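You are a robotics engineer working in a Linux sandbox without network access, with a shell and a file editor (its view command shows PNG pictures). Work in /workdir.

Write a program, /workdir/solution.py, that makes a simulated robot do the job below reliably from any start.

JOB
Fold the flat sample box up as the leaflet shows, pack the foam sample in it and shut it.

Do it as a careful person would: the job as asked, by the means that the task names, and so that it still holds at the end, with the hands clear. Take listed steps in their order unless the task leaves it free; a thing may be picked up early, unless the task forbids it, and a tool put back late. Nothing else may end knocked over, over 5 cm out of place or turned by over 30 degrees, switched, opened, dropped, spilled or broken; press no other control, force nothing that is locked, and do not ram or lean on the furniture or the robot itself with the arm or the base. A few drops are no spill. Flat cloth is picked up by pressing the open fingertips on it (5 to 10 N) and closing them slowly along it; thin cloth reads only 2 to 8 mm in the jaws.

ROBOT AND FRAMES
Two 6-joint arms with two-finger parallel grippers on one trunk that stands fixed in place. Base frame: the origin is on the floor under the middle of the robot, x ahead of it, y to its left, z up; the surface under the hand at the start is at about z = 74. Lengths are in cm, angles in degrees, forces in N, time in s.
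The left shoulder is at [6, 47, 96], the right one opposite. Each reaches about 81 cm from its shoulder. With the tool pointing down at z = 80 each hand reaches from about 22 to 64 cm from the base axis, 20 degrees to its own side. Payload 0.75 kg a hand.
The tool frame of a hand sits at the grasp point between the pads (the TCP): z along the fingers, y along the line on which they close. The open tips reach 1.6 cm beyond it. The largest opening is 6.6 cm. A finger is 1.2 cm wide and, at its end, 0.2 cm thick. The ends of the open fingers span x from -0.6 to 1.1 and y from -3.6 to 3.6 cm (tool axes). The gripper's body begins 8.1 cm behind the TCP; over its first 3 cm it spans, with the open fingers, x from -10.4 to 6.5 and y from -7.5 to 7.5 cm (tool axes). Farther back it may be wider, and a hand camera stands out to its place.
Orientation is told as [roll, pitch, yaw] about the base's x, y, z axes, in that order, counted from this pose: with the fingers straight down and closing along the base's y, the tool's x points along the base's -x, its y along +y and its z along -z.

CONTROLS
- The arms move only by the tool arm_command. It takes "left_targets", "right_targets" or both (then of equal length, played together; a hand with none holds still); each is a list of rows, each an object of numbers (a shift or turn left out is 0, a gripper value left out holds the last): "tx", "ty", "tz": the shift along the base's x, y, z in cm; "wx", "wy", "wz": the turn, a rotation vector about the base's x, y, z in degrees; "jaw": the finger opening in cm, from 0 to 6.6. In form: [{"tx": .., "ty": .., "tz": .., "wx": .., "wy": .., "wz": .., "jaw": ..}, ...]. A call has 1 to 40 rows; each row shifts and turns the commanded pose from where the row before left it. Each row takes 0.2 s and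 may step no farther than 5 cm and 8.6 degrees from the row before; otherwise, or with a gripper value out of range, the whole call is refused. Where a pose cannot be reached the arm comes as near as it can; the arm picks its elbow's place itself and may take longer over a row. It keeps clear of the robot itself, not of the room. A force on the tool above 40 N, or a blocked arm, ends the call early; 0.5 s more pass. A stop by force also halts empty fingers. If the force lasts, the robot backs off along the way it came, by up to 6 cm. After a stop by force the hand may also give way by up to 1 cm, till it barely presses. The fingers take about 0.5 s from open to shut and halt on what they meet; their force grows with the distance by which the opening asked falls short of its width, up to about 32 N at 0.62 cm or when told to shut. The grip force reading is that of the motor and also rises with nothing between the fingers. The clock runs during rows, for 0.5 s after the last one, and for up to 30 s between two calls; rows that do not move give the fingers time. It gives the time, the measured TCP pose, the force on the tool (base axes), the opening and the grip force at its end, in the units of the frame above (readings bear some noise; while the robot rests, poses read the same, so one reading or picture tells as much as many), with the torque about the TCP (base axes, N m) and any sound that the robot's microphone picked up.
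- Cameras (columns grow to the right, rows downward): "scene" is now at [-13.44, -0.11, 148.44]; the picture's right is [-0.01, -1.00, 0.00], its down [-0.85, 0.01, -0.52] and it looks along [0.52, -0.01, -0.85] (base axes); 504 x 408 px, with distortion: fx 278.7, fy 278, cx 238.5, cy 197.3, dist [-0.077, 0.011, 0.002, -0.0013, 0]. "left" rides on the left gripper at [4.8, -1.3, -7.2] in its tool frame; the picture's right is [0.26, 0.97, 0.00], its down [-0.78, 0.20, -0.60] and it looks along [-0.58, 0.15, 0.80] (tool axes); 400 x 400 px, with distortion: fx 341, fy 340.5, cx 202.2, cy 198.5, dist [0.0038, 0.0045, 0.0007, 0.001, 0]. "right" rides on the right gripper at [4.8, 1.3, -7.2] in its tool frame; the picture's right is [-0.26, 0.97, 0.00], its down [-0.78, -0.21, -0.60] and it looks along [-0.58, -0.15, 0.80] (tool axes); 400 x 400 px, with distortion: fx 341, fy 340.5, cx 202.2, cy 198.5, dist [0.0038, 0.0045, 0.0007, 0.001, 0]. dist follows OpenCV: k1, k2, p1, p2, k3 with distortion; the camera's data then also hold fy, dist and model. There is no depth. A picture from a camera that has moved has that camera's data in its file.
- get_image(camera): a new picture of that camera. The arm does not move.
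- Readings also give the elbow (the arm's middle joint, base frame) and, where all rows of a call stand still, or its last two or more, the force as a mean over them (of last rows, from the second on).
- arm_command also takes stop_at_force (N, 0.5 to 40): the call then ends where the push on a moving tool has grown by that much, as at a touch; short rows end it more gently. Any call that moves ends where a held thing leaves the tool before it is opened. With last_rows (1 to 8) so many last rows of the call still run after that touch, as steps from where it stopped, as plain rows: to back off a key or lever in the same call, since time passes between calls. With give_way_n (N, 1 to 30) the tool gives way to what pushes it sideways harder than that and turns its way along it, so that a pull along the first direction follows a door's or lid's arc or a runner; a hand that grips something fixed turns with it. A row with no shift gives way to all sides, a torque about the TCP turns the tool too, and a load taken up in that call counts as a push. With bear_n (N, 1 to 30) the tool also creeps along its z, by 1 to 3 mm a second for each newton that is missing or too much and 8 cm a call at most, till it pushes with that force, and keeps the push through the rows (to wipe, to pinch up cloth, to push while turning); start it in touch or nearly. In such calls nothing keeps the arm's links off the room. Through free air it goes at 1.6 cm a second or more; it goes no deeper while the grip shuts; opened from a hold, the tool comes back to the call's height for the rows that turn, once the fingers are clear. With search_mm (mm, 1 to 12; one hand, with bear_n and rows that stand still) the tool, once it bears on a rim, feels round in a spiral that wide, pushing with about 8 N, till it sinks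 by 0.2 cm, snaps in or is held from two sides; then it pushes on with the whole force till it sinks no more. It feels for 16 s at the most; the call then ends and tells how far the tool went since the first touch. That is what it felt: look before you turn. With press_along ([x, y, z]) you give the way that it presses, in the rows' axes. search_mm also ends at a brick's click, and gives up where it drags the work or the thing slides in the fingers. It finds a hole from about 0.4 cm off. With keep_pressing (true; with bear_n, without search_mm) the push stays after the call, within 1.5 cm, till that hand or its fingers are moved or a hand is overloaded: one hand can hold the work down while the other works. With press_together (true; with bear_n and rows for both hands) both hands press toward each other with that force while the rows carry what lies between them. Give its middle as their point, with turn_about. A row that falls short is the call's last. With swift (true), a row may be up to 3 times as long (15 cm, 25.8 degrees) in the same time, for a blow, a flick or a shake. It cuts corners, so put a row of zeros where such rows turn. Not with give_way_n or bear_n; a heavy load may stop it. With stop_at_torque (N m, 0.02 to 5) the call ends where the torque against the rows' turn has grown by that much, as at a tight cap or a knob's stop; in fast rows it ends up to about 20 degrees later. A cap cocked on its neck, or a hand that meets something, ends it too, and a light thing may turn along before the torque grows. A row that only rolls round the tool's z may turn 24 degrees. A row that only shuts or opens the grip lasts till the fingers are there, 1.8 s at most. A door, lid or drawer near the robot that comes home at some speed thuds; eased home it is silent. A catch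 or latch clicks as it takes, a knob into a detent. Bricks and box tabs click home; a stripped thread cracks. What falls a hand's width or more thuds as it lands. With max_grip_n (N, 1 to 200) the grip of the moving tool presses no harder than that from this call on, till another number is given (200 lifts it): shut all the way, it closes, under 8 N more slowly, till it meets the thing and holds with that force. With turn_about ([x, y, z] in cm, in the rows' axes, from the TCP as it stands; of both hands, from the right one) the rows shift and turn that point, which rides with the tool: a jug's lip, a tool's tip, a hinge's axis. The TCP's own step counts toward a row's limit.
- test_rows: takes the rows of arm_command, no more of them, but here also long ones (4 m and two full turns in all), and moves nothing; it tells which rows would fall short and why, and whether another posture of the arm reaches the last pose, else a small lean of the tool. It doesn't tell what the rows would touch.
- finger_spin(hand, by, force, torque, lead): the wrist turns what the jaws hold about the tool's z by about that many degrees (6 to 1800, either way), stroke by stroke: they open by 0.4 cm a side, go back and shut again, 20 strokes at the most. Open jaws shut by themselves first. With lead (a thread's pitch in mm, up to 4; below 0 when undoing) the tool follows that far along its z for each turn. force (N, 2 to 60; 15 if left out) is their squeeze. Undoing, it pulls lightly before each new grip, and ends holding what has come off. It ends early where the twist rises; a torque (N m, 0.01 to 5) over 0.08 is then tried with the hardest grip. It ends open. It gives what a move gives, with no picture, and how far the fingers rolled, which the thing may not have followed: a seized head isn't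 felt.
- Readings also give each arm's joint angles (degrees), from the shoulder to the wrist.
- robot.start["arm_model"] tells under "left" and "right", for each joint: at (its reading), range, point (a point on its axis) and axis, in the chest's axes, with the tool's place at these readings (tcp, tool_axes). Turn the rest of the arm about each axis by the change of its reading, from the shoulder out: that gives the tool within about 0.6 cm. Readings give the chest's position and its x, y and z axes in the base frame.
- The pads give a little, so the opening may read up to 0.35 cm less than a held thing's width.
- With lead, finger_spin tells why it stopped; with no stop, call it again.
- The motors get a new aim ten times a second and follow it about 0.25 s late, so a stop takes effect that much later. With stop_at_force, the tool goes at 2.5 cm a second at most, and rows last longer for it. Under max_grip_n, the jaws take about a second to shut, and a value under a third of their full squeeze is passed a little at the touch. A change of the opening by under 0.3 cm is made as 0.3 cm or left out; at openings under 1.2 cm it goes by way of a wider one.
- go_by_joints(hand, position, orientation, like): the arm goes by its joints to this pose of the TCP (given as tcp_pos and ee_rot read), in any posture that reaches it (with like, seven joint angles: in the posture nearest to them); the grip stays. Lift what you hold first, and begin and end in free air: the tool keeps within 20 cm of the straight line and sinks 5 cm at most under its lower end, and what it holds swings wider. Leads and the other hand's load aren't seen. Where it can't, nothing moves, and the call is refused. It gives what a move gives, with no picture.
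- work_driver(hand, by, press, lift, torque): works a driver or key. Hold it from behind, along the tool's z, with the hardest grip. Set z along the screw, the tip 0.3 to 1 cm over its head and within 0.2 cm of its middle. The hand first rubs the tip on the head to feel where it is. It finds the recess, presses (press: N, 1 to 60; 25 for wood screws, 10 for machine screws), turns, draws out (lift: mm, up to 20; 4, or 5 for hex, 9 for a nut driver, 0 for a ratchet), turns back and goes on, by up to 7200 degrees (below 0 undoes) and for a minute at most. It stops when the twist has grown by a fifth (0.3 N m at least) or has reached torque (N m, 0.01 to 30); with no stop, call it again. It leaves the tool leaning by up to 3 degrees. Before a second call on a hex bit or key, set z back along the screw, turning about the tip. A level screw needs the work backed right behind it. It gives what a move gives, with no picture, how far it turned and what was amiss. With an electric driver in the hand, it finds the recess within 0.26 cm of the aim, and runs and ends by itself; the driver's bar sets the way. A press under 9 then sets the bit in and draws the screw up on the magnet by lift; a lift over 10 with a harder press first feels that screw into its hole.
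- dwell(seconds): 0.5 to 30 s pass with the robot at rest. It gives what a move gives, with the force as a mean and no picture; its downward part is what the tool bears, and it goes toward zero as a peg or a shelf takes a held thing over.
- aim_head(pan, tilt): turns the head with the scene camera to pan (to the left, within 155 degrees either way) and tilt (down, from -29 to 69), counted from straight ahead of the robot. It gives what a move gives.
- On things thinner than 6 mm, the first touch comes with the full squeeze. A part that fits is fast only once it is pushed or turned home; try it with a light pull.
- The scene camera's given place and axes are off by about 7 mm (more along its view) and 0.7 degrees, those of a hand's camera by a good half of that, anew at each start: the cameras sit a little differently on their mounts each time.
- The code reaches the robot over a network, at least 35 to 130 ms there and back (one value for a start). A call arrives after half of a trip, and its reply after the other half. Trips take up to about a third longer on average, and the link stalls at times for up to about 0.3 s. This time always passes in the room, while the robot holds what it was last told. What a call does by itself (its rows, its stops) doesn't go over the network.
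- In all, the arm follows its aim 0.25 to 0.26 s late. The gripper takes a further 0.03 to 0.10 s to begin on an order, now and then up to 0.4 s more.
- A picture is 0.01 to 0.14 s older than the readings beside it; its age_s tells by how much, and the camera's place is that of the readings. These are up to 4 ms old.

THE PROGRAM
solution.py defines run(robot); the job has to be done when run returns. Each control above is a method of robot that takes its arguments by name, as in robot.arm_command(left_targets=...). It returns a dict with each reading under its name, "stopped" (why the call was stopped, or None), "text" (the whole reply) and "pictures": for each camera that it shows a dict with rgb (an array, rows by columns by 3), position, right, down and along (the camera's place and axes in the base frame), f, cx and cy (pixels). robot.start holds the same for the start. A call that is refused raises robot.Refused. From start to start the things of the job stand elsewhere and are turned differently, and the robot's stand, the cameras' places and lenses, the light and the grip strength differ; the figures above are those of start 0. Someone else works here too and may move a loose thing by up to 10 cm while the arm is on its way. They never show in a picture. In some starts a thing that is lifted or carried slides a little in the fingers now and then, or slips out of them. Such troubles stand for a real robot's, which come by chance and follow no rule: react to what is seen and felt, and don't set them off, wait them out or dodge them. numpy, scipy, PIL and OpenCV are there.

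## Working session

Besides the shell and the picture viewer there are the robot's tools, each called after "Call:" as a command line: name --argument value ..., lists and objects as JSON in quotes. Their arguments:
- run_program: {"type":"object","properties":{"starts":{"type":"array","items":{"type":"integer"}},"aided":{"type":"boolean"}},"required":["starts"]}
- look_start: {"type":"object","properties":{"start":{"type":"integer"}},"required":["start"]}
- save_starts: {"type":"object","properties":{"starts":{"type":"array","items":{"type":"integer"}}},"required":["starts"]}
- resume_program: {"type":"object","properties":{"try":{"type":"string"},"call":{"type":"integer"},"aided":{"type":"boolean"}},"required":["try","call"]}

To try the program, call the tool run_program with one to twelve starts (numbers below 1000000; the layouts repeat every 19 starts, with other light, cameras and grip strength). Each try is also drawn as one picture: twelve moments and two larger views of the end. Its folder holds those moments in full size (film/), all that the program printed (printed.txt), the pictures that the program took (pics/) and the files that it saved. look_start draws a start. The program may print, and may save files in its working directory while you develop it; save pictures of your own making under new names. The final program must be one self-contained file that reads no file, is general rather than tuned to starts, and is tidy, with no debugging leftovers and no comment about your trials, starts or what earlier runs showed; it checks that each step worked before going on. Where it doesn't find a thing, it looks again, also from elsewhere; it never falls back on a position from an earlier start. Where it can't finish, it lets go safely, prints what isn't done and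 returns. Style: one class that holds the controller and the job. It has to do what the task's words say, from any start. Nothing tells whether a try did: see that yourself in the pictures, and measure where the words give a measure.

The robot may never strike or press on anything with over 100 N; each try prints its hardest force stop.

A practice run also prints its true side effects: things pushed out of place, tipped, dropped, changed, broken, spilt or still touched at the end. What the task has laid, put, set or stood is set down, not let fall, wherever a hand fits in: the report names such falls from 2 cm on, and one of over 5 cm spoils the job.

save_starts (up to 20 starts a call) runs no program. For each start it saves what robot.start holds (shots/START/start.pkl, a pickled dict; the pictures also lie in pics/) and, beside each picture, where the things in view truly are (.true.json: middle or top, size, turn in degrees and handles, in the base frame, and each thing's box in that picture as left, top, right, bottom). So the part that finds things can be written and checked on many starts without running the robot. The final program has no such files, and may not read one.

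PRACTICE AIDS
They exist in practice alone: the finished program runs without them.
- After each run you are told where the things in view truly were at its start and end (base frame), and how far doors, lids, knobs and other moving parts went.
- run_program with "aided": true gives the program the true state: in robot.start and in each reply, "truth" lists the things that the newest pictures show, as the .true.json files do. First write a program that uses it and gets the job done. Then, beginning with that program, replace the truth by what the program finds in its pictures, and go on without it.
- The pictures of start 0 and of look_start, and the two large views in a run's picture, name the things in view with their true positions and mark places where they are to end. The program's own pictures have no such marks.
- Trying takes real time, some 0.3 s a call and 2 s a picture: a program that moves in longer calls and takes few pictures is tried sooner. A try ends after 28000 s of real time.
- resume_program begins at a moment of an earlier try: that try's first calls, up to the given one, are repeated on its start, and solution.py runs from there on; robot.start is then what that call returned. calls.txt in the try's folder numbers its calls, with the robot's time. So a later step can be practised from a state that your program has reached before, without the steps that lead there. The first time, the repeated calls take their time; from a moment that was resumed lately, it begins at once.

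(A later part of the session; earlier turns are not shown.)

```bash
cd /workdir && ls && wc -l src/*.py && cat src/a_head.py src/b_arm.py
```

```text
__pycache__
dev
mk.sh
o.sh
o2.sh
pics
runs
shots
solution.py
src
start0
t.sh
v.sh
   203 src/a_head.py
   259 src/b_arm.py
   466 src/c_eye.py
   577 src/d_hand.py
   453 src/e_job.py
     4 src/z_run.py
  1962 total
"""Folds the flat sample box as its leaflet shows, packs the foam sample in it and shuts it.

Lengths are in cm and angles in degrees. Poses are 4 x 4 matrices. The box's frame lies on the
table under the middle of its floor, with y toward the lid and x toward the far side wall.
"""
import itertools
import re

import cv2
import numpy as np
from scipy.ndimage import distance_transform_edt, map_coordinates
from scipy.optimize import least_squares
from scipy.spatial.transform import Rotation

HANDS = ('left', 'right')
SIGN = {'left': 1, 'right': -1}
OTHER = {'left': 'right', 'right': 'left'}
TABLE = 74.0
OPEN = 6.6
CARD = 0.16

# The arms: play in each joint, and sag for each cm by which the hand's weight levers on it.
PLAY = np.array([0.16, 1.2, 0.4, 0.22, 0.22, 0.19])
SAG = np.array([0.0, 0.028, 0.013, 0.06, 0.017, 0.0])
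# The middle of a fingertip's edge, and balls (x, y, z, radius) round the gripper's body, in tool axes.
TIP = np.array([0.3, 0.0, 1.6])
BODY = np.array([(0, -5.2, -9.6, 2.7), (0, -1.8, -9.6, 2.7), (0, 1.8, -9.6, 2.7), (0, 5.2, -9.6, 2.7),
                 (5.2, 0, -7.8, 2.2), (-7.8, 0, -11.5, 3.0), (-4, 0, -12.5, 2.5),
                 (0, 0, -13.5, 3.5), (0, 0, -17, 3.5), (0, 0, -20, 3.6)])
# The front edge and the top of the robot's own platform.
PLATFORM = (17.0, 83.5)
# The table's depth and width, the leaflet's width and height, and the foam's length, width and
# height with the height of its base and the width of its ridge.
TABLE_TOP = (61, 122)
LEAFLET = (42, 27)
FOAM = (11.0, 5.6, 3.4, 2.0, 1.8)
# The colours of the card, the table and all grey things under white light.
COLOURS = np.array([(1.14, 1, 0.755), (0.77, 1, 0.81), (1, 1, 1)])
# The points of a plan view of the table.
PLAN = np.dstack(np.meshgrid(np.arange(0, 100, 0.5), np.arange(-70, 85, 0.5), [TABLE], indexing='ij'))

# The cut of the card. For each panel: its parent, a point on its crease, the direction in which
# it leads away from that crease, and its outline, all as the card lies flat.
PANELS = {
    'floor': (None, (0, 0), (0, 1), [(-9.62, -9.05), (9.62, -9.05), (9.62, 8.85), (-9.62, 8.85)]),
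    'front': ('floor', (0, -9.05), (0, -1), [(-9.65, -14.3), (9.65, -14.3), (9.65, -9.05), (-9.65, -9.05)]),
    'top': ('front', (0, -14.3), (0, -1), [(-9.38, -14.8), (9.38, -14.8), (9.38, -14.3), (-9.38, -14.3)]),
    'inner': ('top', (0, -14.8), (0, -1), [(-9.07, -19.85), (9.07, -19.85), (9.38, -14.8), (-9.38, -14.8)]),
    'back': ('floor', (0, 8.85), (0, 1), [(-9.6, 8.85), (9.6, 8.85), (9.6, 14.0), (-9.6, 14.0)]),
    'lid': ('back', (0, 14.0), (0, 1), [(-9.25, 14.0), (9.25, 14.0), (9.25, 31.15), (-9.25, 31.15)]),
    'flap': ('lid', (0, 31.15), (0, 1), [(-8.85, 31.15), (8.85, 31.15), (7.65, 35.58), (-7.65, 35.58)]),
}
for _end, _s in (('far', 1), ('near', -1)):
    for _name, _parent, _at, _way, _outline in (
            ('side', 'floor', (9.62, 0), (1, 0), [(9.62, -8.85), (14.78, -8.85), (14.78, 8.62), (9.62, 8.62)]),
            ('front ear', f'{_end} side', (12, -8.85), (0, -1),
             [(9.81, -14.9), (13.62, -14.9), (14.64, -12.88), (14.64, -8.85), (9.81, -8.85)]),
            ('back ear', f'{_end} side', (12, 8.62), (0, 1),
             [(9.81, 8.62), (14.64, 8.62), (14.64, 12.2), (13.64, 14.23), (9.81, 14.23)]),
            ('wing', 'lid', (9.25, 22), (1, 0), [(9.25, 14.42), (9.9, 14.5), (10.81, 14.95), (12.17, 16.41),
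                                                 (13.74, 19.27), (13.74, 28.88), (9.25, 30.65)])):
        PANELS[f'{_end} {_name}'] = (_parent, (_s * _at[0], _at[1]), (_s * _way[0], _way[1]),
                                     [(_s * x, y) for x, y in _outline[::_s]])
NAMES = list(PANELS)
SIDES, WINGS = ('far side', 'near side'), ('far wing', 'near wing')
EARS = ('near back ear', 'far back ear', 'near front ear', 'far front ear')
# The width of a side, and the angle from which a finger can sweep it up.
SIDE, AJAR = 5.16, 8
# Where along the front wall the right hand lifts it and where it tucks the inner wall in, and how low it grips it then.
LIFT, PINCH, GRIP = -3.0, 4.5, 1.4
# How the back wall and the lid stand, once bent, while the wings are rolled in.
AIRY = {'back': 36, 'lid': 33}
# The ranges in which these folds are looked for while the lid is being shut.
LID = {'back': (0, 100), 'lid': (-15, 100), 'flap': (0, 110)}
# The place (x, y, yaw) at which both arms reach the box best.
BENCH = np.array([36.0, 2.0, 3.0])
# Room (cm, or thirds of a joint's degrees) with which the box is left where it is, and beyond which more is no better.
ENOUGH, AMPLE = 2.0, 3.5


def unit(v):
    v = np.asarray(v, float)
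    return v / np.linalg.norm(v, axis=-1, keepdims=True)


def pose(at=(0, 0, 0), turn=(0, 0, 0)):
    """The pose with this place and this rotation vector."""
    T = np.eye(4)
    T[:3, :3] = cv2.Rodrigues(np.radians(np.asarray(turn, float)))[0]
    T[:3, 3] = at
    return T


def level(place):
    """The pose on the table at (x, y, yaw)."""
    return pose((*place[:2], TABLE), (0, 0, place[2]))


def place_of(T):
    return np.r_[T[:2, 3], np.degrees(np.arctan2(T[1, 0], T[0, 0]))]


def apart(place, other):
    """How far two places are apart, with ten degrees counted as 4 cm."""
    return np.linalg.norm((place - other) * (1, 1, 0.4))


def inverse(T):
    return np.linalg.inv(T)


def carry(T, points):
    return np.asarray(points, float) @ T[:3, :3].T + T[:3, 3]


def turn_of(R):
    return Rotation.from_matrix(R[..., :3, :3]).as_rotvec(degrees=True)


def spin(axis, angles):
    """Rotation matrices about the y (1) or z (2) axis."""
    c, s = np.cos(np.radians(angles)), np.sin(np.radians(angles))
    i, j = (axis + 1) % 3, (axis + 2) % 3
    R = np.zeros(np.shape(angles) + (3, 3))
    R[..., axis, axis] = 1
    R[..., i, i], R[..., j, j], R[..., i, j], R[..., j, i] = c, c, -s, s
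    return R


def sin(a):
    return np.sin(np.radians(a))


def cos(a):
    return np.cos(np.radians(a))


def heading(a):
    """The direction at this angle in a crease's frame."""
    return np.array([cos(a), 0, sin(a)])


def within(frame, way):
    return [(frame @ T, jaw) for T, jaw in way]


def rectangle(length, width):
    return np.array([(-1, -1), (1, -1), (1, 1), (-1, 1)]) * (length, width) / 2


def climb(score, x, steps, levels):
    """The best score near x and where it is, found along each axis in turn with ever shorter steps."""
    x = np.array(x, float)
    best = score(x)
    for moves in np.diag(steps) / 2.0 ** np.arange(levels)[:, None, None]:
        for _ in range(4):
            before = best
            for move in moves:
                for step in (move, -move):
                    start = best
                    while (value := score(x + step)) > best:
                        best, x = value, x + step
                    if best > start:
                        break
            if best == before:
                break
    return best, x


class Stuck(Exception):
    """A step could not be carried out."""


class BoxPacker:
    """The controller of the two arms, their eyes and the job."""

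    def __init__(self, robot):
        self.robot = robot
        self.links, self.limits = {}, {}
        self.q, self.aim, self.slack, self.bias, self.goal = {}, {}, {}, {}, {}
        self.jaw = dict.fromkeys(HANDS, OPEN)
        # For the hands that bear on something: by how many degrees the shoulder is aimed too low.
        self.pressing = {}
        self.carrying = set()
        self.flip = dict.fromkeys(HANDS, 0)
        # Corrections: for each camera its turn and shift on its mount, for each arm its joints' offsets.
        self.mount = {name: np.zeros(6) for name in HANDS + ('scene',)}
        self.offset = {h: np.zeros(6) for h in HANDS}
        self.sightings, self.backdrop, self.hues = [], {}, {}
        self.box = None
        self.fold = dict.fromkeys(NAMES, 0.0)
        # The folds that are being worked on, with the range in which each is looked for; how often each was bent.
        self.free, self.bends = {}, dict.fromkeys(NAMES, 0)
        self.table = self.leaflet = self.foam = None
        # Where the box lay when the present step went wrong, and the grips by which it would not slide.
        self.mishaps, self.bad_grips = [], []
        self.head, self.clicks, self.packed = None, 0, False
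        self.reading = robot.start
        for h in HANDS:
            self.measure_arm(h, robot.start)
            self.restart_arm(h)
        self.cut_edges()

    # ------------------------------------------------------------------ kinematics

    def measure_arm(self, h, start):
        model, joints = start['arm_model'][h], [0, 1, 3, 4, 5, 6]
        points = np.array(model['point'])[joints]
        upper, fore, hand = np.diff([points[1], points[2], points[4], model['tcp']], axis=0)
        outward, _, upward = upper @ spin(2, -SIGN[h] * model['at'][0])
        lean = np.degrees(np.arctan2(outward, upward)) - model['at'][1]
        self.links[h] = (points[1] + start['chest position'], *np.linalg.norm([upper, fore, hand], axis=1), lean)
        self.limits[h] = np.array(model['range'])[joints].T + [[2], [-2]]

    def chain(self, h, q):
        """The tool's poses, and the places of shoulder, elbow and wrist, at these joint angles."""
        shoulder, upper, fore, hand, lean = self.links[h]
        q, s = np.asarray(q, float), -SIGN[h]
        pan = spin(2, s * q[..., 0])
        elbow = shoulder + upper * (pan @ spin(1, q[..., 1] + lean))[..., 2]
        forearm = pan @ spin(1, q[..., 1] + q[..., 2])
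        wrist = elbow + fore * forearm[..., 2]
        T = np.zeros(q.shape[:-1] + (4, 4))
        T[..., :3, :3] = forearm @ spin(2, s * q[..., 3]) @ spin(1, q[..., 4]) @ spin(2, s * q[..., 5])
        T[..., :3, 3] = wrist + hand * T[..., :3, 2]
        T[..., 3, 3] = 1
        return T, shoulder, elbow, wrist

    def fk(self, h, q):
        return self.chain(h, q)[0]

    def ik(self, h, T):
        """Joint angles for these poses, elbow up and wrist bent down; an arm too short is stretched."""
        shoulder, upper, fore, hand, lean = self.links[h]
        T, s = np.asarray(T), -SIGN[h]
        w = T[..., :3, 3] - hand * T[..., :3, 2] - shoulder
        pan = np.degrees(np.arctan2(w[..., 1], w[..., 0]))
        bend = np.degrees(np.arccos(np.clip(((w * w).sum(-1) - upper ** 2 - fore ** 2) / (2 * upper * fore), -1, 1)))
        lift = np.degrees(np.arctan2(np.hypot(w[..., 0], w[..., 1]), w[..., 2])
                          - np.arctan2(fore * sin(bend), upper + fore * cos(bend)))
        W = np.swapaxes(spin(2, pan) @ spin(1, lift + bend), -1, -2) @ T[..., :3, :3]
        wrist = np.degrees([s * np.arctan2(W[..., 1, 2], W[..., 0, 2]), np.arccos(np.clip(W[..., 2, 2], -1, 1)),
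                            s * np.arctan2(W[..., 2, 1], -W[..., 2, 0])])
        return np.stack([s * pan, lift - lean, bend + lean, *wrist], -1)

    def leeway(self, h, q, grace=0):
        """How many degrees these joint angles keep from the limits, a stretched or folded arm, a straight wrist."""
        q = np.atleast_2d(q)
        low, high = self.limits[h] + self.offset[h]
        awkward = min(q[:, 2].min() - 29, 166 - q[:, 2].max(), q[:, 4].min() - 12)
        room = min((q - low).min(), (high - q).min(), awkward + grace)
        return -90 if len(q) > 1 and np.abs(np.diff(q, axis=0)).max() > 120 else room

    def tool(self, h):
        """Where the tool truly is."""
        return self.fk(h, self.q[h] + self.offset[h])

    def sag(self, h, q):
        T, shoulder, elbow, wrist = self.chain(h, q)
        across = spin(2, -SIGN[h] * q[0])[:, 1]
        forearm = unit(wrist - elbow)
        axes = [across, across, across, -SIGN[h] * forearm, unit(np.cross(forearm, T[:3, 2])), across]
        weight = carry(T, (0, 0, -11))
        levers = np.cross(axes, weight - np.array([shoulder, shoulder, elbow, wrist, wrist, wrist]))
        return -SAG * levers[:, 2]

    # ------------------------------------------------------------------ motion

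    def read_joints(self, h):
        r = self.reading
        T = pose(r[f'{h}_tcp_pos'])
        T[:3, :3] = Rotation.from_euler('xyz', r[f'{h}_ee_rot'], degrees=True).as_matrix() * [-1, 1, -1]
        T[:3, :3] = np.array(r['chest axes']) @ T[:3, :3]
        T[:3, 3] = np.array(r['chest axes']) @ T[:3, 3]
        coarse = np.array(r[f'{h}_joint angles'])[[0, 1, 3, 4, 5, 6]]
        return coarse + np.clip(self.ik(h, T) - coarse, -0.05, 0.05)

    def restart_arm(self, h):
        """Takes up an arm's state from its readings alone."""
        self.q[h] = self.read_joints(h)
        self.aim[h] = self.q[h] - self.sag(h, self.q[h])
        self.slack[h], self.bias[h] = np.zeros(6), np.zeros(6)
        self.goal[h] = self.q[h] + self.offset[h]

    def rows_for(self, h, steps):
        """For each step the rows that bring the joints there in spite of their play and sag, and how far they go."""
        rows, at, went = [], self.q[h].copy(), np.zeros(6)
        for goal, jaw in steps:
            change = goal - self.offset[h] - at
            moves = np.abs(change) > 0.06
            went = np.where(moves, np.where(went * change > 0, went, 0) + change, went)
            at = np.where(moves, at + change, at)
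            self.slack[h] = np.where(moves, PLAY * np.sign(change), self.slack[h])
            if self.pressing.get(h):
                self.slack[h][1] = PLAY[1]
            aim = at + self.slack[h] - self.sag(h, at) - self.bias[h]
            aim[1] += self.pressing.get(h, 0)
            old, new = self.fk(h, [self.aim[h], aim])
            step = np.r_[new[:3, 3] - old[:3, 3], turn_of(new[:3, :3] @ old[:3, :3].T)]
            parts = int(max(np.linalg.norm(step[:3]) / 4.95, np.linalg.norm(step[3:]) / 8.5)) + 1
            row = dict(zip(('tx', 'ty', 'tz', 'wx', 'wy', 'wz'), map(float, step / parts)))
            if jaw != self.jaw[h]:
                row['jaw'] = float(jaw)
            rows.append([row] * parts)
            self.aim[h], self.goal[h], self.jaw[h] = aim, goal, jaw
        return rows, went

    def play(self, h, steps, **options):
        """Plays a list of (joint angles, jaw), and learns from where the joints end."""
        done = 0
        while done < len(steps):
            groups, went = self.rows_for(h, steps[done:done + 32])
            rows, owners = sum(groups, []), np.repeat(done + np.arange(len(groups)), [len(g) for g in groups])
            done += len(groups)
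            for i in range(0, len(rows), 40):
                try:
                    reply = self.robot.arm_command(**{f'{h}_targets': rows[i:i + 40]}, **options)
                except self.robot.Refused as refusal:
                    self.restart_arm(h)
                    raise Stuck(f'a move was refused: {refusal}') from None
                self.note(reply, h if i + 40 >= len(rows) else None, went)
                trouble = reply['stopped'] or ('short by' in reply['text'] and 'out of reach')
                if not trouble:
                    continue
                self.restart_arm(h)
                if 'force' in trouble:
                    self.restart_arm(OTHER[h])
                if 'left the tool' not in trouble or h in self.carrying:
                    raise Stuck(f'a move ended early: {trouble}')
                # Jaws that only brushed or squashed something: the move goes on.
                done = owners[i + int(re.search(r'stopped in row (\d+)', reply['text'])[1]) - 1]
                self.jaw[h] = None
                break

    def note(self, reading, moved=None, went=0):
        self.reading = reading
        self.clicks += ' '.join(re.findall('heard: (.*)', reading['text'])).count('click')
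        for h in HANDS:
            self.q[h] = self.read_joints(h)
            if h == moved or h not in self.pressing:
                behind = self.aim[h] + self.sag(h, self.q[h]) + self.bias[h] - self.q[h]
                sliding = (np.abs(went) > 0.4) & (h == moved)
                self.slack[h] = np.where(sliding, self.slack[h], np.clip(behind, -PLAY, PLAY))
                if h == moved and h not in self.pressing:
                    self.bias[h] = np.clip(self.bias[h] + self.slack[h] - behind, -1.2, 1.2)

    def dwell(self, seconds):
        self.note(self.robot.dwell(seconds=seconds))

    def line(self, h, way, step, start=None):
        """The steps along straight lines through the (pose, jaw) of this way."""
        T, jaw = start or (self.fk(h, self.goal[h]), self.jaw[h])
        poses, jaws = [], []
        for U, opening in way:
            shift, turn = U[:3, 3] - T[:3, 3], turn_of(U[:3, :3] @ T[:3, :3].T)
            count = int(max(np.linalg.norm(shift) / step, np.linalg.norm(turn) / 6)) + 1
            for f in np.arange(1, count + 1) / count:
                poses.append(pose(T[:3, 3] + f * shift, f * turn) @ pose(turn=turn_of(T)))
                jaws.append(opening if f == 1 else jaw + f * (opening - jaw))
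            T, jaw = U, opening
        return list(zip(self.ik(h, poses), jaws))

    def move(self, h, way, step=1.5, **options):
        """Moves a hand along a way: a list of (pose, jaw)."""
        self.play(h, self.line(h, way, step), **options)

    def miss(self, h):
        """By how much the fingertips fall short of where they were sent."""
        return carry(self.fk(h, self.goal[h]), TIP) - carry(self.tool(h), TIP)

    def settle(self, h, within=0.13):
        for _ in range(3):
            if np.linalg.norm(self.miss(h)) > within:
                self.play(h, [(self.goal[h], self.jaw[h])])

    # ------------------------------------------------------------------ keeping clear

    def balls(self, h, q, jaw):
        """Centres and radii of balls that cover the fingers (the first eight), the gripper and the arm."""
        T, shoulder, elbow, wrist = self.chain(h, np.atleast_2d(q))
        fingers = [(TIP[0], s * (jaw / 2 + 0.1 + 0.17 * d), TIP[2] - d, 0.4 + 0.26 * d)
                   for d in (0.5, 2, 4, 6.5) for s in (1, -1)]
        local = np.r_[fingers, BODY]
        hand = local[:, :3] @ np.swapaxes(T[:, :3, :3], 1, 2) + T[:, None, :3, 3]
        arm = [wrist + f * (elbow - wrist) for f in (0.17, 0.35, 0.55, 0.78, 1)] + [(elbow + shoulder) / 2]
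        return np.concatenate([hand, np.stack(arm, 1)], 1), np.r_[local[:, 3], [3.8] * len(arm)]

    def room(self, h, q, jaw=OPEN, other=None, transit=False):
        """The least gap to the furniture and the robot itself; in transit also to the box and the foam."""
        centres, radii = self.balls(h, q, jaw)
        gaps = [(centres[..., 2] - TABLE - radii)[:, 0 if transit else 8:], self.leaflet_gap(centres) - radii]
        if not transit:
            gaps.append(self.on_table(centres[:, :2][centres[:, :2, 2] < TABLE + 0.8]) + 1)
        elif self.box is not None:
            gaps.append(np.linalg.norm(centres[:, :18, None] - self.standing_points(), axis=-1) - radii[:18, None])
        # The robot guards itself by its uncorrected readings and with a margin; what is left beyond that is surer.
        centres = self.balls(h, q - self.offset[h], jaw)[0]
        gaps.append(1.5 * (np.linalg.norm(np.maximum(centres[..., ::2] - PLATFORM, 0), axis=-1) - radii - 1.8))
        if other is not False:
            o = OTHER[h]
            other, opening = (self.goal[o], self.jaw[o] or 1) if other is None else (other, OPEN)
            theirs, sizes = self.balls(o, other - self.offset[o], opening)
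            distances = np.linalg.norm(centres[:, :, None] - theirs[:, None], axis=-1)
            gaps.append(2 * (distances - radii[:, None] - sizes - 1))
        return min(g.min(initial=99) for g in gaps)

    def leaflet_gap(self, points):
        """How far these points are from the leaflet, which leans back on its stand."""
        if self.leaflet is None:
            return np.full(np.shape(points)[:-1], 99.0)
        u, v, w = np.moveaxis(carry(inverse(self.leaflet), points), -1, 0)
        beyond = np.array([w * sin(15) - u * cos(15), np.abs(v) - LEAFLET[0] / 2, w - LEAFLET[1]])
        return np.linalg.norm(np.maximum(beyond, 0), axis=0) + np.minimum(beyond.max(0), 0)

    def standing_points(self):
        points = self.edge_points(self.box, self.fold)[0][::2]
        points = points[points[:, 2] > TABLE + 1]
        if self.foam is not None:
            top = list(itertools.product(np.linspace(-5.5, 5.5, 6), (-2.8, 0, 2.8), [3.4]))
            points = np.r_[points, carry(self.foam, top)]
        return points

    @staticmethod
    def sweep(points):
        """Joint angles along straight lines in joint space, in steps that fit a row."""
        steps = []
            count = int(np.linalg.norm((b - a) * [2.2, 2.2, 1.5, 1, 1.1, 1]) / 7) + 1
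            steps += list(a + (b - a) * (np.arange(1, count + 1) / count)[:, None])
        return np.array(steps)

    def home(self, h):
        """Joint angles with the hand drawn back to its own side, out of the scene camera's view of the box."""
        return self.ik(h, pose((31, SIGN[h] * 40, 104), (0, 180, 0)))

    def route(self, h, q):
        """A way through free air to these joint angles, over the top or by way of home if need be."""
        def raised(p, by):
            T = self.fk(h, p)
            T[:3, 3] += by * unit([0, 0, 1] - T[:3, 2])
            return self.ik(h, T)

        start = self.goal[h]
        need = min(2.0, self.room(h, start, self.jaw[h], transit=True), self.room(h, q, self.jaw[h], transit=True))
        vias = [[]] + [[raised(start, by), raised(q, by)] for by in (4, 9, 16)]
        vias += [[raised(start, by), self.home(h), raised(q, by)] for by in (5, 12)]
        best = None
        for via in vias:
            steps = self.sweep([start, *via, q])
            gap = min([self.room(h, steps, self.jaw[h], transit=True)] + [self.leeway(h, p, 8) for p in via])
            if gap > need - 0.3:
                return steps
            if best is None or gap > best[0]:
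                best = gap, steps
        if best[0] < min(0, need - 1):
            raise Stuck(f'the {h} hand finds no free way')
        return best[1]

    def travel(self, h, q, jaw=None):
        """Moves through free air, where all that play and sag do not explain is an error in the aim."""
        self.play(h, [(p, self.jaw[h] if jaw is None else jaw) for p in self.route(h, q)])
        self.aim[h], self.bias[h] = self.q[h] + self.slack[h] - self.sag(h, self.q[h]), np.zeros(6)
```

```bash
cd /workdir && cat src/c_eye.py
```

```text
    # ------------------------------------------------------------------ the card's shape

    def cut_edges(self):
        """Samples along the outlines of all panels, with their outward directions."""
        points, normals, owners = [], [], []
        self.sides = np.zeros((len(NAMES), 7, 3))
        for k, name in enumerate(NAMES):
            outline = np.array(PANELS[name][3], float)
            for i, (a, b) in enumerate(zip(outline, np.roll(outline, -1, 0))):
                length, out = np.linalg.norm(b - a), unit([b[1] - a[1], a[0] - b[0]])
                self.sides[k, i] = *out, -out @ a
                for f in np.linspace(0.3, length - 0.3, int(length / 0.55)) / length:
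                    p = a + f * (b - a)
                    if not (p[1] < -19.8 and 3.2 < abs(p[0]) < 7.4):    # the tabs
                        points.append((*p, CARD / 2))
                        normals.append((*out, 0))
                        owners.append(k)
        self.samples, self.normals, self.owners = np.array(points), np.array(normals), np.array(owners)

    @staticmethod
    def panel_poses(box, fold):
        """For each panel, the pose that takes it from the flat card to where it is."""
        poses = {}
        for name, (parent, at, way, _) in PANELS.items():
            if parent is None:
                poses[name] = box
                continue
            crease = np.array([*at, CARD / 2])
            T = pose(turn=fold[name] * np.array([way[1], -way[0], 0]))
            T[:3, 3] = crease - T[:3, :3] @ crease
            poses[name] = poses[parent] @ T
        return poses

    def edge_points(self, box, fold):
        """The samples in the room, their outward directions and their panels' normals."""
        T = np.array(list(self.panel_poses(box, fold).values()))[self.owners]
        return (np.einsum('nij,nj->ni', T[:, :3, :3], self.samples) + T[:, :3, 3],
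                np.einsum('nij,nj->ni', T[:, :3, :3], self.normals), T[:, :3, 2])

    def hits(self, box, fold, eye, points):
        """For the rays from the eye through these points: at how many times that distance each panel is met."""
        back = inverse(np.array(list(self.panel_poses(box, fold).values())))
        origin = back[:, :3, :3] @ eye + back[:, :3, 3]
        ray = (points - eye) @ np.swapaxes(back[:, :3, :3], 1, 2)
        far = (CARD / 2 - origin[:, None, 2]) / np.where(ray[..., 2] == 0, 1e-9, ray[..., 2])
        met = origin[:, None] + far[..., None] * ray
        met[..., 2] = 1
        within = (met @ np.swapaxes(self.sides, 1, 2)).max(-1) <= 0
        return np.where(within & (far > 0), far, np.inf).T

    # ------------------------------------------------------------------ cameras

    def snap(self, camera):
        view = dict(self.robot.get_image(camera=camera)['pictures'][camera], name=camera)
        if camera in HANDS:
            view['q'], view['jaw'] = self.q[camera].copy(), self.reading[f'{camera}_opening']
        return self.develop(view)

    @staticmethod
    def hand_camera(h, mount):
        """A hand camera's pose in its tool's frame."""
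        s = SIGN[h]
        T = pose((4.81, -1.29 * s, -7.17))
        T[:3, :3] = Rotation.from_matrix(np.transpose([(0.2558 * s, 0.9667, 0), (-0.776, 0.2053 * s, -0.5964),
                                                       (-0.5765, 0.1528 * s, 0.8027)])).as_matrix()
        return T @ pose(mount[3:], mount[:3])

    def camera(self, view, mount=None, offset=None):
        """The true pose of the camera that took this view."""
        name = view['name']
        mount = self.mount[name] if mount is None else mount
        if name in HANDS:
            q = view['q'] + (self.offset[name] if offset is None else offset)
            return self.fk(name, q) @ self.hand_camera(name, mount)
        axes = np.transpose([view['right'], view['down'], view['along']])
        return pose(view['position'], turn_of(axes)) @ pose(mount[3:], mount[:3])

    @staticmethod
    def project(view, eye, points):
        """Pixels of these points; those far outside the lens's field come out as nan."""
        p = (np.asarray(points, float) - eye[:3, 3]) @ eye[:3, :3]
        depth = np.where(p[..., 2] > 0.6 * np.hypot(p[..., 0], p[..., 1]), p[..., 2], np.nan)
        x, y = p[..., 0] / depth, p[..., 1] / depth
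        k1, k2, p1, p2, k3 = view['dist']
        r = x * x + y * y
        return np.stack([view['f'] * (x * k + 2 * p1 * x * y + p2 * (r + 2 * x * x)) + view['cx'],
                         view['fy'] * (y * k + p1 * (r + 2 * y * y) + 2 * p2 * x * y) + view['cy']], -1)

    @staticmethod
    def sample(image, pixels):
        """The image's values at these pixels (a grid of them); nan outside it."""
        pixels = np.nan_to_num(pixels, nan=-9).astype(np.float32)
        return cv2.remap(image, pixels[..., 0], pixels[..., 1], cv2.INTER_LINEAR, borderValue=(np.nan,) * 3)

    def palette(self, name, rgb):
        """The colours in which this camera shows the card, the table and grey things, by all its pictures so far."""
        smooth = cv2.blur(rgb, (5, 5))[::2, ::2].reshape(-1, 3)
        counts = np.histogram2d(*np.log(smooth[:, ::2] / smooth[:, 1:2]).T, 121, [(-0.605, 0.605)] * 2)[0]
        counts = self.hues[name] = self.hues.get(name, 0) + cv2.GaussianBlur(counts, (0, 0), 2)
        best = (-np.inf,)
        for saturation in np.arange(0.55, 1.3, 0.1):
            cells = np.round(100 * saturation * np.log(COLOURS[:, ::2])).astype(int) + 60
            fit = sum(np.log(counts[i - 15:i + 16, j - 15:j + 16] + 3) for i, j in cells)
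            if fit.max() > best[0]:
                best = fit.max(), cells + np.unravel_index(fit.argmax(), fit.shape) - 15
        grid, colours = np.indices(counts.shape).reshape(2, -1).T, []
        for cell in best[1]:
            weights = (counts.ravel() + 1) * np.exp(-((grid - cell) ** 2).sum(1) / 32)
            red, blue = (weights @ grid / weights.sum() - 60) / 100
            colours.append(np.exp([red, 0, blue]))
        return np.array(colours)

    def develop(self, view):
        """Adds to a view the images that the searches work on."""
        rgb = cv2.GaussianBlur(view['rgb'].astype(np.float32), (0, 0), 0.6) + 1
        colours = self.palette(view['name'], rgb)
        parts = np.float32(rgb @ inverse(colours))
        card, table, grey = np.clip((parts + (0, 0, 6)) / (rgb[..., 1:2] + 6), 0, 1).transpose(2, 0, 1)
        light = rgb[..., 1] / np.percentile(rgb[..., 1], 70)
        kind = card - table * np.clip((light - 0.27) / 0.1, 0, 1)
        redness = (parts[..., 0] - parts[..., 1]) / np.percentile(rgb[..., 1], 70)
        view.update(cues=np.float32(np.dstack([kind, redness, light])), grey=np.float32(grey), blue=rgb[..., 2])
        return view

    def plan_view(self, view, image, height=0.0):
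        """The image laid on a level plane: rows are x from 0, columns y from -70, two to the cm."""
        return np.nan_to_num(self.sample(image, self.project(view, self.camera(view), PLAN + (0, 0, height))))

    @staticmethod
    def match(plan, areas, yaws):
        """Where a pattern of (weight, outline, border) lies best on a plan view: its score and its pose."""
        size = int(2 * max(np.linalg.norm(outline, axis=1).max() + border for _, outline, border in areas)) + 2
        plan, best = np.pad(np.float32(plan), size), (-np.inf,)
        for yaw in yaws:
            pattern = np.zeros((2 * size + 1,) * 2, np.float32)
            for weight, outline, border in areas:
                corners = [np.int32(16 * (size + 2 * np.array(outline) @ spin(2, yaw)[:2, :2].T))[:, ::-1]]
                cv2.fillPoly(pattern, corners, weight, shift=4)
                if border:
                    cv2.polylines(pattern, corners, True, weight, int(4 * border), shift=4)
            _, score, _, (column, row) = cv2.minMaxLoc(cv2.matchTemplate(plan, pattern, cv2.TM_CCORR))
            best = max(best, (score / np.abs(pattern).sum(), *PLAN[row, column, :2], yaw))
        return best[0], level(best[1:])

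    # ------------------------------------------------------------------ finding things

    def find_table(self, view):
        """The pose of the table's middle and that of the middle of the leaflet's foot."""
        kind, grey = self.plan_view(view, view['cues'][..., 0]), self.plan_view(view, view['grey'])
        eye = self.camera(view)[:3, 3]
        shown = PLAN[..., 0] > eye[0] + (PLATFORM[0] - eye[0]) * (eye[2] - TABLE) / (eye[2] - PLATFORM[1])
        top = (np.abs(kind) > 0.5) & (grey < 0.5)
        bright = self.plan_view(view, view['cues'][..., 2]) > 0.65
        _, table = self.match(shown * np.where(top, 1, -0.5 * bright), [(1, rectangle(*TABLE_TOP), 0)],
                              np.arange(-70, 71, 1.5))
        foot = [(1, rectangle(3, LEAFLET[0] + 6) - (1, 0), 0), (-1, rectangle(2, LEAFLET[0]) + (1, 0), 0)]
        within = (np.abs(carry(inverse(table), PLAN)[..., :2]) < np.subtract(TABLE_TOP, 6) / 2).all(-1)
        score, leaflet = self.match(top - 1.0 * (bright & within & (grey > 0.5)), foot,
                                    turn_of(table)[2] + np.arange(-30, 31))
        return table, leaflet if score > 0.55 else None

    def find_box(self, view):
        """The pose of the box, with its folds as they were last known, in a scene view; or None."""
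        guess = level((35, 10, 0)) if self.box is None else self.box
        eye, outlines = self.camera(view)[:3, 3], []
        for name, T in self.panel_poses(guess, self.fold).items():
            ray = carry(T, np.c_[PANELS[name][3], np.zeros(len(PANELS[name][3]))]) - eye
            outlines.append(carry(inverse(guess), eye + ray * (TABLE - eye[2]) / ray[:, 2:])[:, :2])
        yaws = np.arange(0, 360, 3) if self.box is None else turn_of(guess)[2] + np.arange(-48, 49, 3)
        score, box = self.match(self.plan_view(view, view['cues'][..., 0]),
                                [(-1, o, 2.5) for o in outlines] + [(1, o, 0) for o in outlines], yaws)
        return box if score > 0.33 else None

    def find_foam(self, view):
        """The rough pose of the foam in a scene view, or None."""
        kind = self.plan_view(view, view['cues'][..., 0], 2.5)
        blue = self.plan_view(view, view['blue'], 2.5)
        white = (np.abs(kind) < 0.5) & (blue > 1.35 * np.median(blue[kind < -0.6]))
        white &= self.on_table(PLAN) > 1
        outline = rectangle(*FOAM[:2])
        plan = 2.0 * white - 1
        if self.leaflet is not None:
            ahead, aside, _ = carry(inverse(self.leaflet), PLAN).transpose(2, 0, 1)
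            plan[(ahead > -2) & (np.abs(aside) < LEAFLET[0] / 2 + 2)] = 0
        score, foam = self.match(plan, [(-1, outline, 2), (1, outline, 0)], np.arange(0, 180, 6))
        return self.fit_foam(view, foam) if score > 0.55 else None

    def fit_foam(self, view, foam):
        """The foam's pose near this one: its upper faces are white and nothing beyond its outline is."""
        eye = self.camera(view)
        length, width, height, base, ridge = FOAM
        tops = [np.c_[rectangle(length, width), [base] * 4],
                np.c_[rectangle(length, ridge) + (0, (width - ridge) / 2), [height] * 4]]
        blocks = [np.r_[top, top * (1, 1, 0)] for top in tops]
        tops[0][:, 1] = np.minimum(tops[0][:, 1], width / 2 - 2 * ridge)
        around = self.project(view, eye, carry(foam, blocks[0] * (1.5, 2, 1.5)))
        around = np.clip(around[np.isfinite(around).all(1)], 0, view['rgb'].shape[1::-1])
        if len(around) < 4 or np.ptp(around, axis=0).min() < 10:
            return None
        corner, step = around.min(0), np.ptp(around, axis=0).max() / 150
        grid = corner + step * np.dstack(np.meshgrid(*[np.arange(150)] * 2))
        blue = self.sample(view['blue'], grid)
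        blue /= np.nanpercentile(blue, 95)
        white = np.clip((blue - 0.66) / 0.2, 0, 1)
        if view['name'] in HANDS:    # It may lie in the hand's shadow, but its colour shows well from so near.
            white, tops = np.clip((self.sample(view['grey'], grid) - 0.5) / 0.3, 0, 1), blocks
        white, dark = np.where(np.isnan(blue) | (blue < 0.25), 0.3, [white, 1 - white])

        def mask(T, solids):
            image = np.zeros((150, 150), np.uint8)
            for solid in solids:
                pixels = np.nan_to_num(self.project(view, eye, carry(T, solid)) - corner) / step
                cv2.fillConvexPoly(image, cv2.convexHull(np.int32(16 * pixels)), 255, cv2.LINE_AA, 4)
            return image / 255

        def score(x):
            T = foam @ pose((*x[:2], 0), (0, 0, x[2]))
            return -(dark * mask(T, tops) + white * (1 - mask(T, blocks))).sum()

        _, x = max((climb(score, (0, 0, yaw), (0.8, 0.8, 6), 5) for yaw in (0, 180)), key=lambda fit: fit[0])
        found = foam @ pose((*x[:2], 0), (0, 0, x[2]))
        shown = mask(found, tops)
        return found if (white * shown).sum() > 0.55 * shown.sum() > 300 and np.abs(x[:2]).max() < 2.5 else None

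    def on_table(self, points):
        """How far these points lie within the table's edges."""
        return (np.divide(TABLE_TOP, 2) - np.abs(carry(inverse(self.table), points)[..., :2])).min(-1)

    # ------------------------------------------------------------------ following the folds

    def profiles(self, view, eye, box, fold, offsets):
        """Looks across each edge sample that should show in this view, at these offsets from it.

        Gives the samples' numbers, the pixels looked at, and for each of these how much it looks like that edge:
        below zero where the wrong things lie on its two sides, zero where an arm covers it.
        """
        points, outward, normals = self.edge_points(box, fold)
        ray = points - eye[:3, 3]
        distance = np.linalg.norm(ray, axis=1, keepdims=True)
        across = unit(np.cross(ray, np.cross(normals, outward)))
        across *= np.sign((across * outward).sum(1, keepdims=True) + 1e-9)
        gap = across * np.maximum(1.3 * distance / view['f'], 0.2)
        met = self.hits(box, fold, eye[:3, 3], np.r_[points - gap, points + gap]).reshape(2, len(points), -1)
        first, depth = met.argmin(2), met.min(2)
        faces = np.array([T[:3, 2] for T in self.panel_poses(box, fold).values()])[first]
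        upward = -faces[..., 2] * np.sign((faces * ray).sum(-1))
        rim, contrast = np.isinf(depth[1]), upward[0] - upward[1]
        backed = self.table is None or self.on_table(points + ray * (TABLE - points[:, 2:]) / ray[:, 2:]) > 1.5
        foremost = (first[0] == self.owners) & np.isfinite(depth[0])
        shown = np.flatnonzero(foremost & np.where(rim, backed, np.abs(contrast) > 0.35))
        if not len(shown):
            return shown, np.zeros((0, len(offsets), 2)), np.zeros((0, len(offsets)))
        line = points[shown, None] + across[shown, None] * np.array(offsets)[:, None]
        pixels = [self.project(view, eye, line + s * gap[shown, None]) for s in (-1, 1)]
        kind, red, light = np.moveaxis(self.sample(view['cues'], pixels[0]), -1, 0)
        kind_out, red_out, light_out = np.moveaxis(self.sample(view['cues'], pixels[1]), -1, 0)
        rim, brighter = rim[shown, None], np.sign(contrast[shown, None])
        kinds = np.minimum(kind, np.where(rim, -kind_out, kind_out))
        step = np.where(rim, (red - red_out) / 1.2, brighter * (light - light_out) / 0.3 - 0.2)
        return shown, np.mean(pixels, 0), np.nan_to_num(np.where(kinds > 0.1, step, np.minimum(kinds, 0)))

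    def agreement(self, views, box, fold, slack):
        """For each edge sample in these views, how well it is borne out within the slack: from -1 to 1."""
        marks = [self.profiles(view, self.camera(view), box, fold, (-slack, 0, slack))[2].max(1) for view in views]
        return np.clip(2 * np.concatenate(marks), -1, 1)

    def refine(self, views, free, reach, expected):
        """Moves the box and its free folds so that their edges meet those found within reach in the views."""
        offsets, matches = np.linspace(-reach, reach, 21), []
        for view in views:
            eye = self.camera(view)
            shown, pixels, likeness = self.profiles(view, eye, self.box, self.fold, offsets)
            peak = likeness.max(1, keepdims=True)
            near = np.abs(offsets - offsets[likeness.argmax(1), None]) < 0.5
            weights = near * np.maximum(likeness - 0.7 * peak, 0) + 1e-9
            found = (peak[:, 0] > 0.35) & (weights[:, [0, -1]].max(1) < 0.2 * peak[:, 0])
            found &= np.isfinite(pixels).all((1, 2))
            targets = (weights[..., None] * pixels).sum(1) / weights.sum(1, keepdims=True)
            span = pixels[:, -1] - pixels[:, 0]
            scale = 2 * reach * span / (span * span).sum(1, keepdims=True)
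            matches.append((view, eye, shown[found], targets[found], scale[found]))
        count = 3 + len(free)
        start = np.r_[place_of(self.box), [self.fold[name] for name in free], np.zeros(6 * len(views))]
        centre = np.r_[start[:3], expected, start[count:]]
        slips = [[0.4] * 3 + [0.15] * 3 if view['name'] in HANDS else [0.01] * 6 for view in views]
        spread = np.concatenate([(2, 2, 8), [12] * len(free), *slips])

        def errors(x):
            points = self.edge_points(level(x[:3]), {**self.fold, **dict(zip(free, x[3:]))})[0]
            out = [(x - centre) / spread]
            for (view, eye, shown, targets, scale), slip in zip(matches, x[count:].reshape(-1, 6)):
                e = ((self.project(view, eye @ pose(slip[3:], slip[:3]), points[shown]) - targets) * scale).sum(1)
                out.append(np.nan_to_num(4 * e / (1 + (4 * e / reach) ** 2) ** 0.35))
            return np.concatenate(out)

        fit = least_squares(errors, start, x_scale=spread, max_nfev=5)
        self.box = level(fit.x[:3])
        self.fold.update(zip(free, fit.x[3:]))

    def track(self, views, free):
        """Fits the box's pose and the free folds (name: range) to these views; tells whether they bear it out."""
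        expected = [self.fold[name] for name in free]
        found = self.find_box(views[0]) if views[0]['name'] == 'scene' else None
        if found is not None and (self.agreement(views[:1], found, self.fold, 0.7).sum()
                                  > self.agreement(views[:1], self.box, self.fold, 0.7).sum() + 15):
            self.box = found
        self.refine(views[:1], {}, 1.3, [])
        for (name, (low, high)), usual in zip(free.items(), expected):
            self.fold[name] = max([usual, *np.arange(low, high + 1, 4)], key=lambda a: self.agreement(
                views, self.box, {**self.fold, name: a}, 0.15).sum() - 4 * np.tanh(abs(a - usual) / 20))
        for reach in (1.3, 0.7):
            self.refine(views, free, reach, expected)
        marks = self.agreement(views[:1], self.box, self.fold, 0.4)
        return (marks > 0.5).sum(), (marks < -0.5).sum()

    # ------------------------------------------------------------------ the flat card as a target

    def outline_edges(self, view, eye, points, outward, reach):
        """Where the card meets the table within reach (pixels) of these points, along the outline's normals."""
        at = self.project(view, eye, points)
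        along = unit(self.project(view, eye, points + 0.01 * np.cross([0, 0, 1], outward)) - at)
        normal = along[:, ::-1] * [-1, 1]
        steps = np.arange(-reach - 3, reach + 3.01, 0.5)
        red = self.sample(view['cues'][..., 1], at[:, None] + steps[:, None] * normal[:, None])
        drop = np.where((red[:, :-12] > 0.3) & (red[:, 12:] < -0.25), red[:, 4:-8] - red[:, 8:-4], -1)
        first = np.nan_to_num(drop, nan=-1).argmax(1)
        ramp = np.take_along_axis(red, first[:, None] + np.arange(13), 1)
        with np.errstate(all='ignore'):
            share = np.clip((ramp - ramp[:, -1:]) / (ramp[:, :1] - ramp[:, -1:]), 0, 1)
        edge = steps[first] + (share.sum(1) - 0.5) / 2
        found = (drop[np.arange(len(first)), first] > 0.2) & np.isfinite(edge)
        return points[found], (at + edge[:, None] * normal)[found], normal[found]

    def flat_outline(self):
        """The samples on the outline of the flat card as a whole, on its upper face."""
        flat = dict.fromkeys(NAMES, 0.0)
        beyond = self.hits(np.eye(4), flat, np.array([0, 0, 99.0]), self.samples + 0.4 * self.normals)
        free = np.isinf(beyond).all(1)
        return self.samples[free] + [0, 0, CARD / 2], self.normals[free]

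    def sight_flat(self, view, reaches):
        """The camera's pose in the flat card's frame and a matrix that weighs errors in it, or None."""
        guess = inverse(self.box) @ self.camera(view)
        outline = self.flat_outline()
        x, prior = np.zeros(6), np.diag(1 / np.array([3.5, 3.5, 3.5, 1, 1, 1]) ** 2)
        for reach in reaches:
            points, pixels, normals = self.outline_edges(view, guess @ pose(x[3:], x[:3]), *outline, reach)
            if len(points) < 20:
                return None

            def errors(x):
                return ((self.project(view, guess @ pose(x[3:], x[:3]), points) - pixels) * normals).sum(1)

            for i in range(3):
                e = errors(x)
                J = np.transpose([(errors(x + 0.001 * d) - e) / 0.001 for d in np.eye(6)])
                weight = 0.25 / (e ** 2 + max(reach / 4 / (1 + i), 0.4) ** 2)
                known = J.T @ (J * weight[:, None])
                x -= np.linalg.solve(known + prior, J.T @ (weight * e) + prior @ x)
        if np.mean(np.abs(e) < 1) < 0.8:
            return None
        spread = inverse(known + 1e-4 * np.eye(6)) + np.diag([0.12] * 3 + [0.06] * 3) ** 2
        return guess @ pose(x[3:], x[:3]), np.linalg.cholesky(inverse(spread)).T

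    # ------------------------------------------------------------------ calibration

    @staticmethod
    def finger_outline():
        """Points on the outline of the open fingers as their camera sees them, in tool axes."""
        points = [(x, 3.3, 1.6) for x in np.linspace(-0.04, 0.63, 5)]
        points += [(-0.184 - 0.35 * d, 3.3 + 0.091 * d, 1.6 - d) for d in np.linspace(0.3, 3, 7)]
        points += [(0.776 + 0.222 * d, 3.497 + 0.373 * d, 1.6 - d) for d in np.linspace(0.3, 1.7, 5)]
        return np.r_[points, np.multiply(points, [1, -1, 1])]

    def finger_distances(self, h):
        """For each pixel, its distance from the outline of what stayed dark in all of this hand's views."""
        light = cv2.GaussianBlur(self.backdrop[h], (0, 0), 0.8)
        dark = cv2.morphologyEx(np.uint8(light < 0.45 * np.median(light[:200])), cv2.MORPH_OPEN, np.ones((3, 3)))
        _, labels, stats, _ = cv2.connectedComponentsWithStats(dark)
        dark = (stats[:, 4] > 4000)[labels] & (labels > 0)
        return np.where(dark, 0.5 - distance_transform_edt(dark), distance_transform_edt(~dark) - 0.5)

    def add_sighting(self, view, place):
        """Uses a view of the flat card, lying at its place of this number, for the calibration."""
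        name = view['name']
        if name in HANDS and view['jaw'] > OPEN - 0.05:
            self.backdrop[name] = np.maximum(self.backdrop.get(name, 0), view['rgb'].max(2))
        sighting = self.sight_flat(view, (40, 25, 15, 8, 4, 3, 3) if name in HANDS else (8, 4, 3, 2))
        if sighting is not None:
            self.sightings.append((view, place, *sighting))
        return sighting is not None

    def calibrate(self):
        """Fits the cameras' mounts, the joints' offsets and the card's places to all sightings."""
        places = sorted({s[1] for s in self.sightings})
        views = {s[0]['name']: s[0] for s in self.sightings}
        fingers = {h: self.finger_distances(h) for h in self.backdrop if h in views}
        outline = self.finger_outline()
        joints, hand, head = [1.2, 1.2, 1.2, 3, 3, 3], [0.25] * 3 + [0.33] * 3, [0.6] * 3 + [0.6, 0.6, 1]

        def unpack(x):
            cards = {p: pose((*c[:2], TABLE), (0, 0, c[2])) for p, c in zip(places, x[30:].reshape(-1, 3))}
            return dict(zip(HANDS + ('scene',), x[12:30].reshape(3, 6))), dict(zip(HANDS, x[:12].reshape(2, 6))), cards

        def errors(x):
            mounts, offsets, cards = unpack(x)
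            out = [x[:30] / np.r_[joints, joints, hand, hand, head]]
            for view, place, seen, weight in self.sightings:
                D = inverse(cards[place] @ seen) @ self.camera(view, mounts[view['name']], offsets.get(view['name']))
                e = weight @ np.r_[np.degrees(cv2.Rodrigues(D[:3, :3])[0][:, 0]), D[:3, 3]]
                out.append(e / (1 + e @ e / 25) ** 0.25)
            for h, distances in fingers.items():
                pixels = self.project(views[h], self.hand_camera(h, mounts[h]), outline)
                e = map_coordinates(distances, np.nan_to_num(pixels).T[::-1], order=1, mode='nearest')
                out.append(0.3 * e / (1 + e * e) ** 0.25)
            return np.concatenate(out)

        cards = {place: self.camera(view) @ inverse(seen) for view, place, seen, _ in self.sightings[::-1]}
        x = np.concatenate([*self.offset.values(), *self.mount.values(),
                            *[(*cards[p][:2, 3], turn_of(cards[p])[2]) for p in places]])
        fit = least_squares(errors, x, max_nfev=12, ftol=1e-3)
        self.mount, offsets, cards = unpack(fit.x)
        for h in HANDS:
            self.goal[h] = self.goal[h] + offsets[h] - self.offset[h]
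        self.offset, self.box = offsets, cards[places[-1]]
        return fit

    def lookouts(self, h):
        """Joint angles from which this hand has a good view of the flat card's outline."""
        rng, found = np.random.default_rng(0), []
        outline = carry(self.box, self.flat_outline()[0])
        outline = outline[outline[:, 0] > PLATFORM[0] + 3]
        view = dict(f=1, fy=1, cx=0, cy=0, dist=np.zeros(5))
        for _ in range(1500):
            at = carry(self.box, rng.uniform((-14, -28, 8), (14, 22, 20)))
            lean = rng.uniform(-25, 25, 2) - (15 * SIGN[h], 0)
            q = self.ik(h, pose(at, (*lean, 0)) @ pose(turn=(0, 0, rng.uniform(-180, 180))) @ pose(turn=(0, 180, 0)))
            if self.leeway(h, q) < 10:
                continue
            u, v = self.project(view, self.fk(h, q) @ self.hand_camera(h, self.mount[h]), outline).T
            seen = outline[(np.maximum(np.abs(u), np.abs(v)) < 0.55) & ((v < -0.3) | (np.abs(u) < 0.2)), :2]
            if len(seen) > 50 and np.linalg.eigvalsh(np.cov(seen.T))[0] > 8 and self.room(h, q, transit=True) > 4:
                found.append(q)
        return np.array(found)

    def survey(self, h, place, count):
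        """Looks at the flat card with this hand from poses that differ as much as may be."""
        choices = self.lookouts(h)
        if not len(choices):
            return
        weights = np.array([1.5, 1.5, 1, 1, 1, 0.35])
        taken = [s[0]['q'] for s in self.sightings if s[0]['name'] == h]
        picks = []
        for _ in range(count):
            if taken + picks:
                novelty = np.linalg.norm((choices[:, None] - np.array(taken + picks)) * weights, axis=-1).min(1)
            else:
                novelty = self.fk(h, choices)[:, 2, 3]
            picks.append(choices[novelty.argmax()])
        while picks:
            q = picks.pop(int(np.argmin(np.linalg.norm(np.array(picks) - self.goal[h], axis=1))))
            self.travel(h, q, OPEN)
            if self.add_sighting(self.snap(h), place):
                self.calibrate()
```

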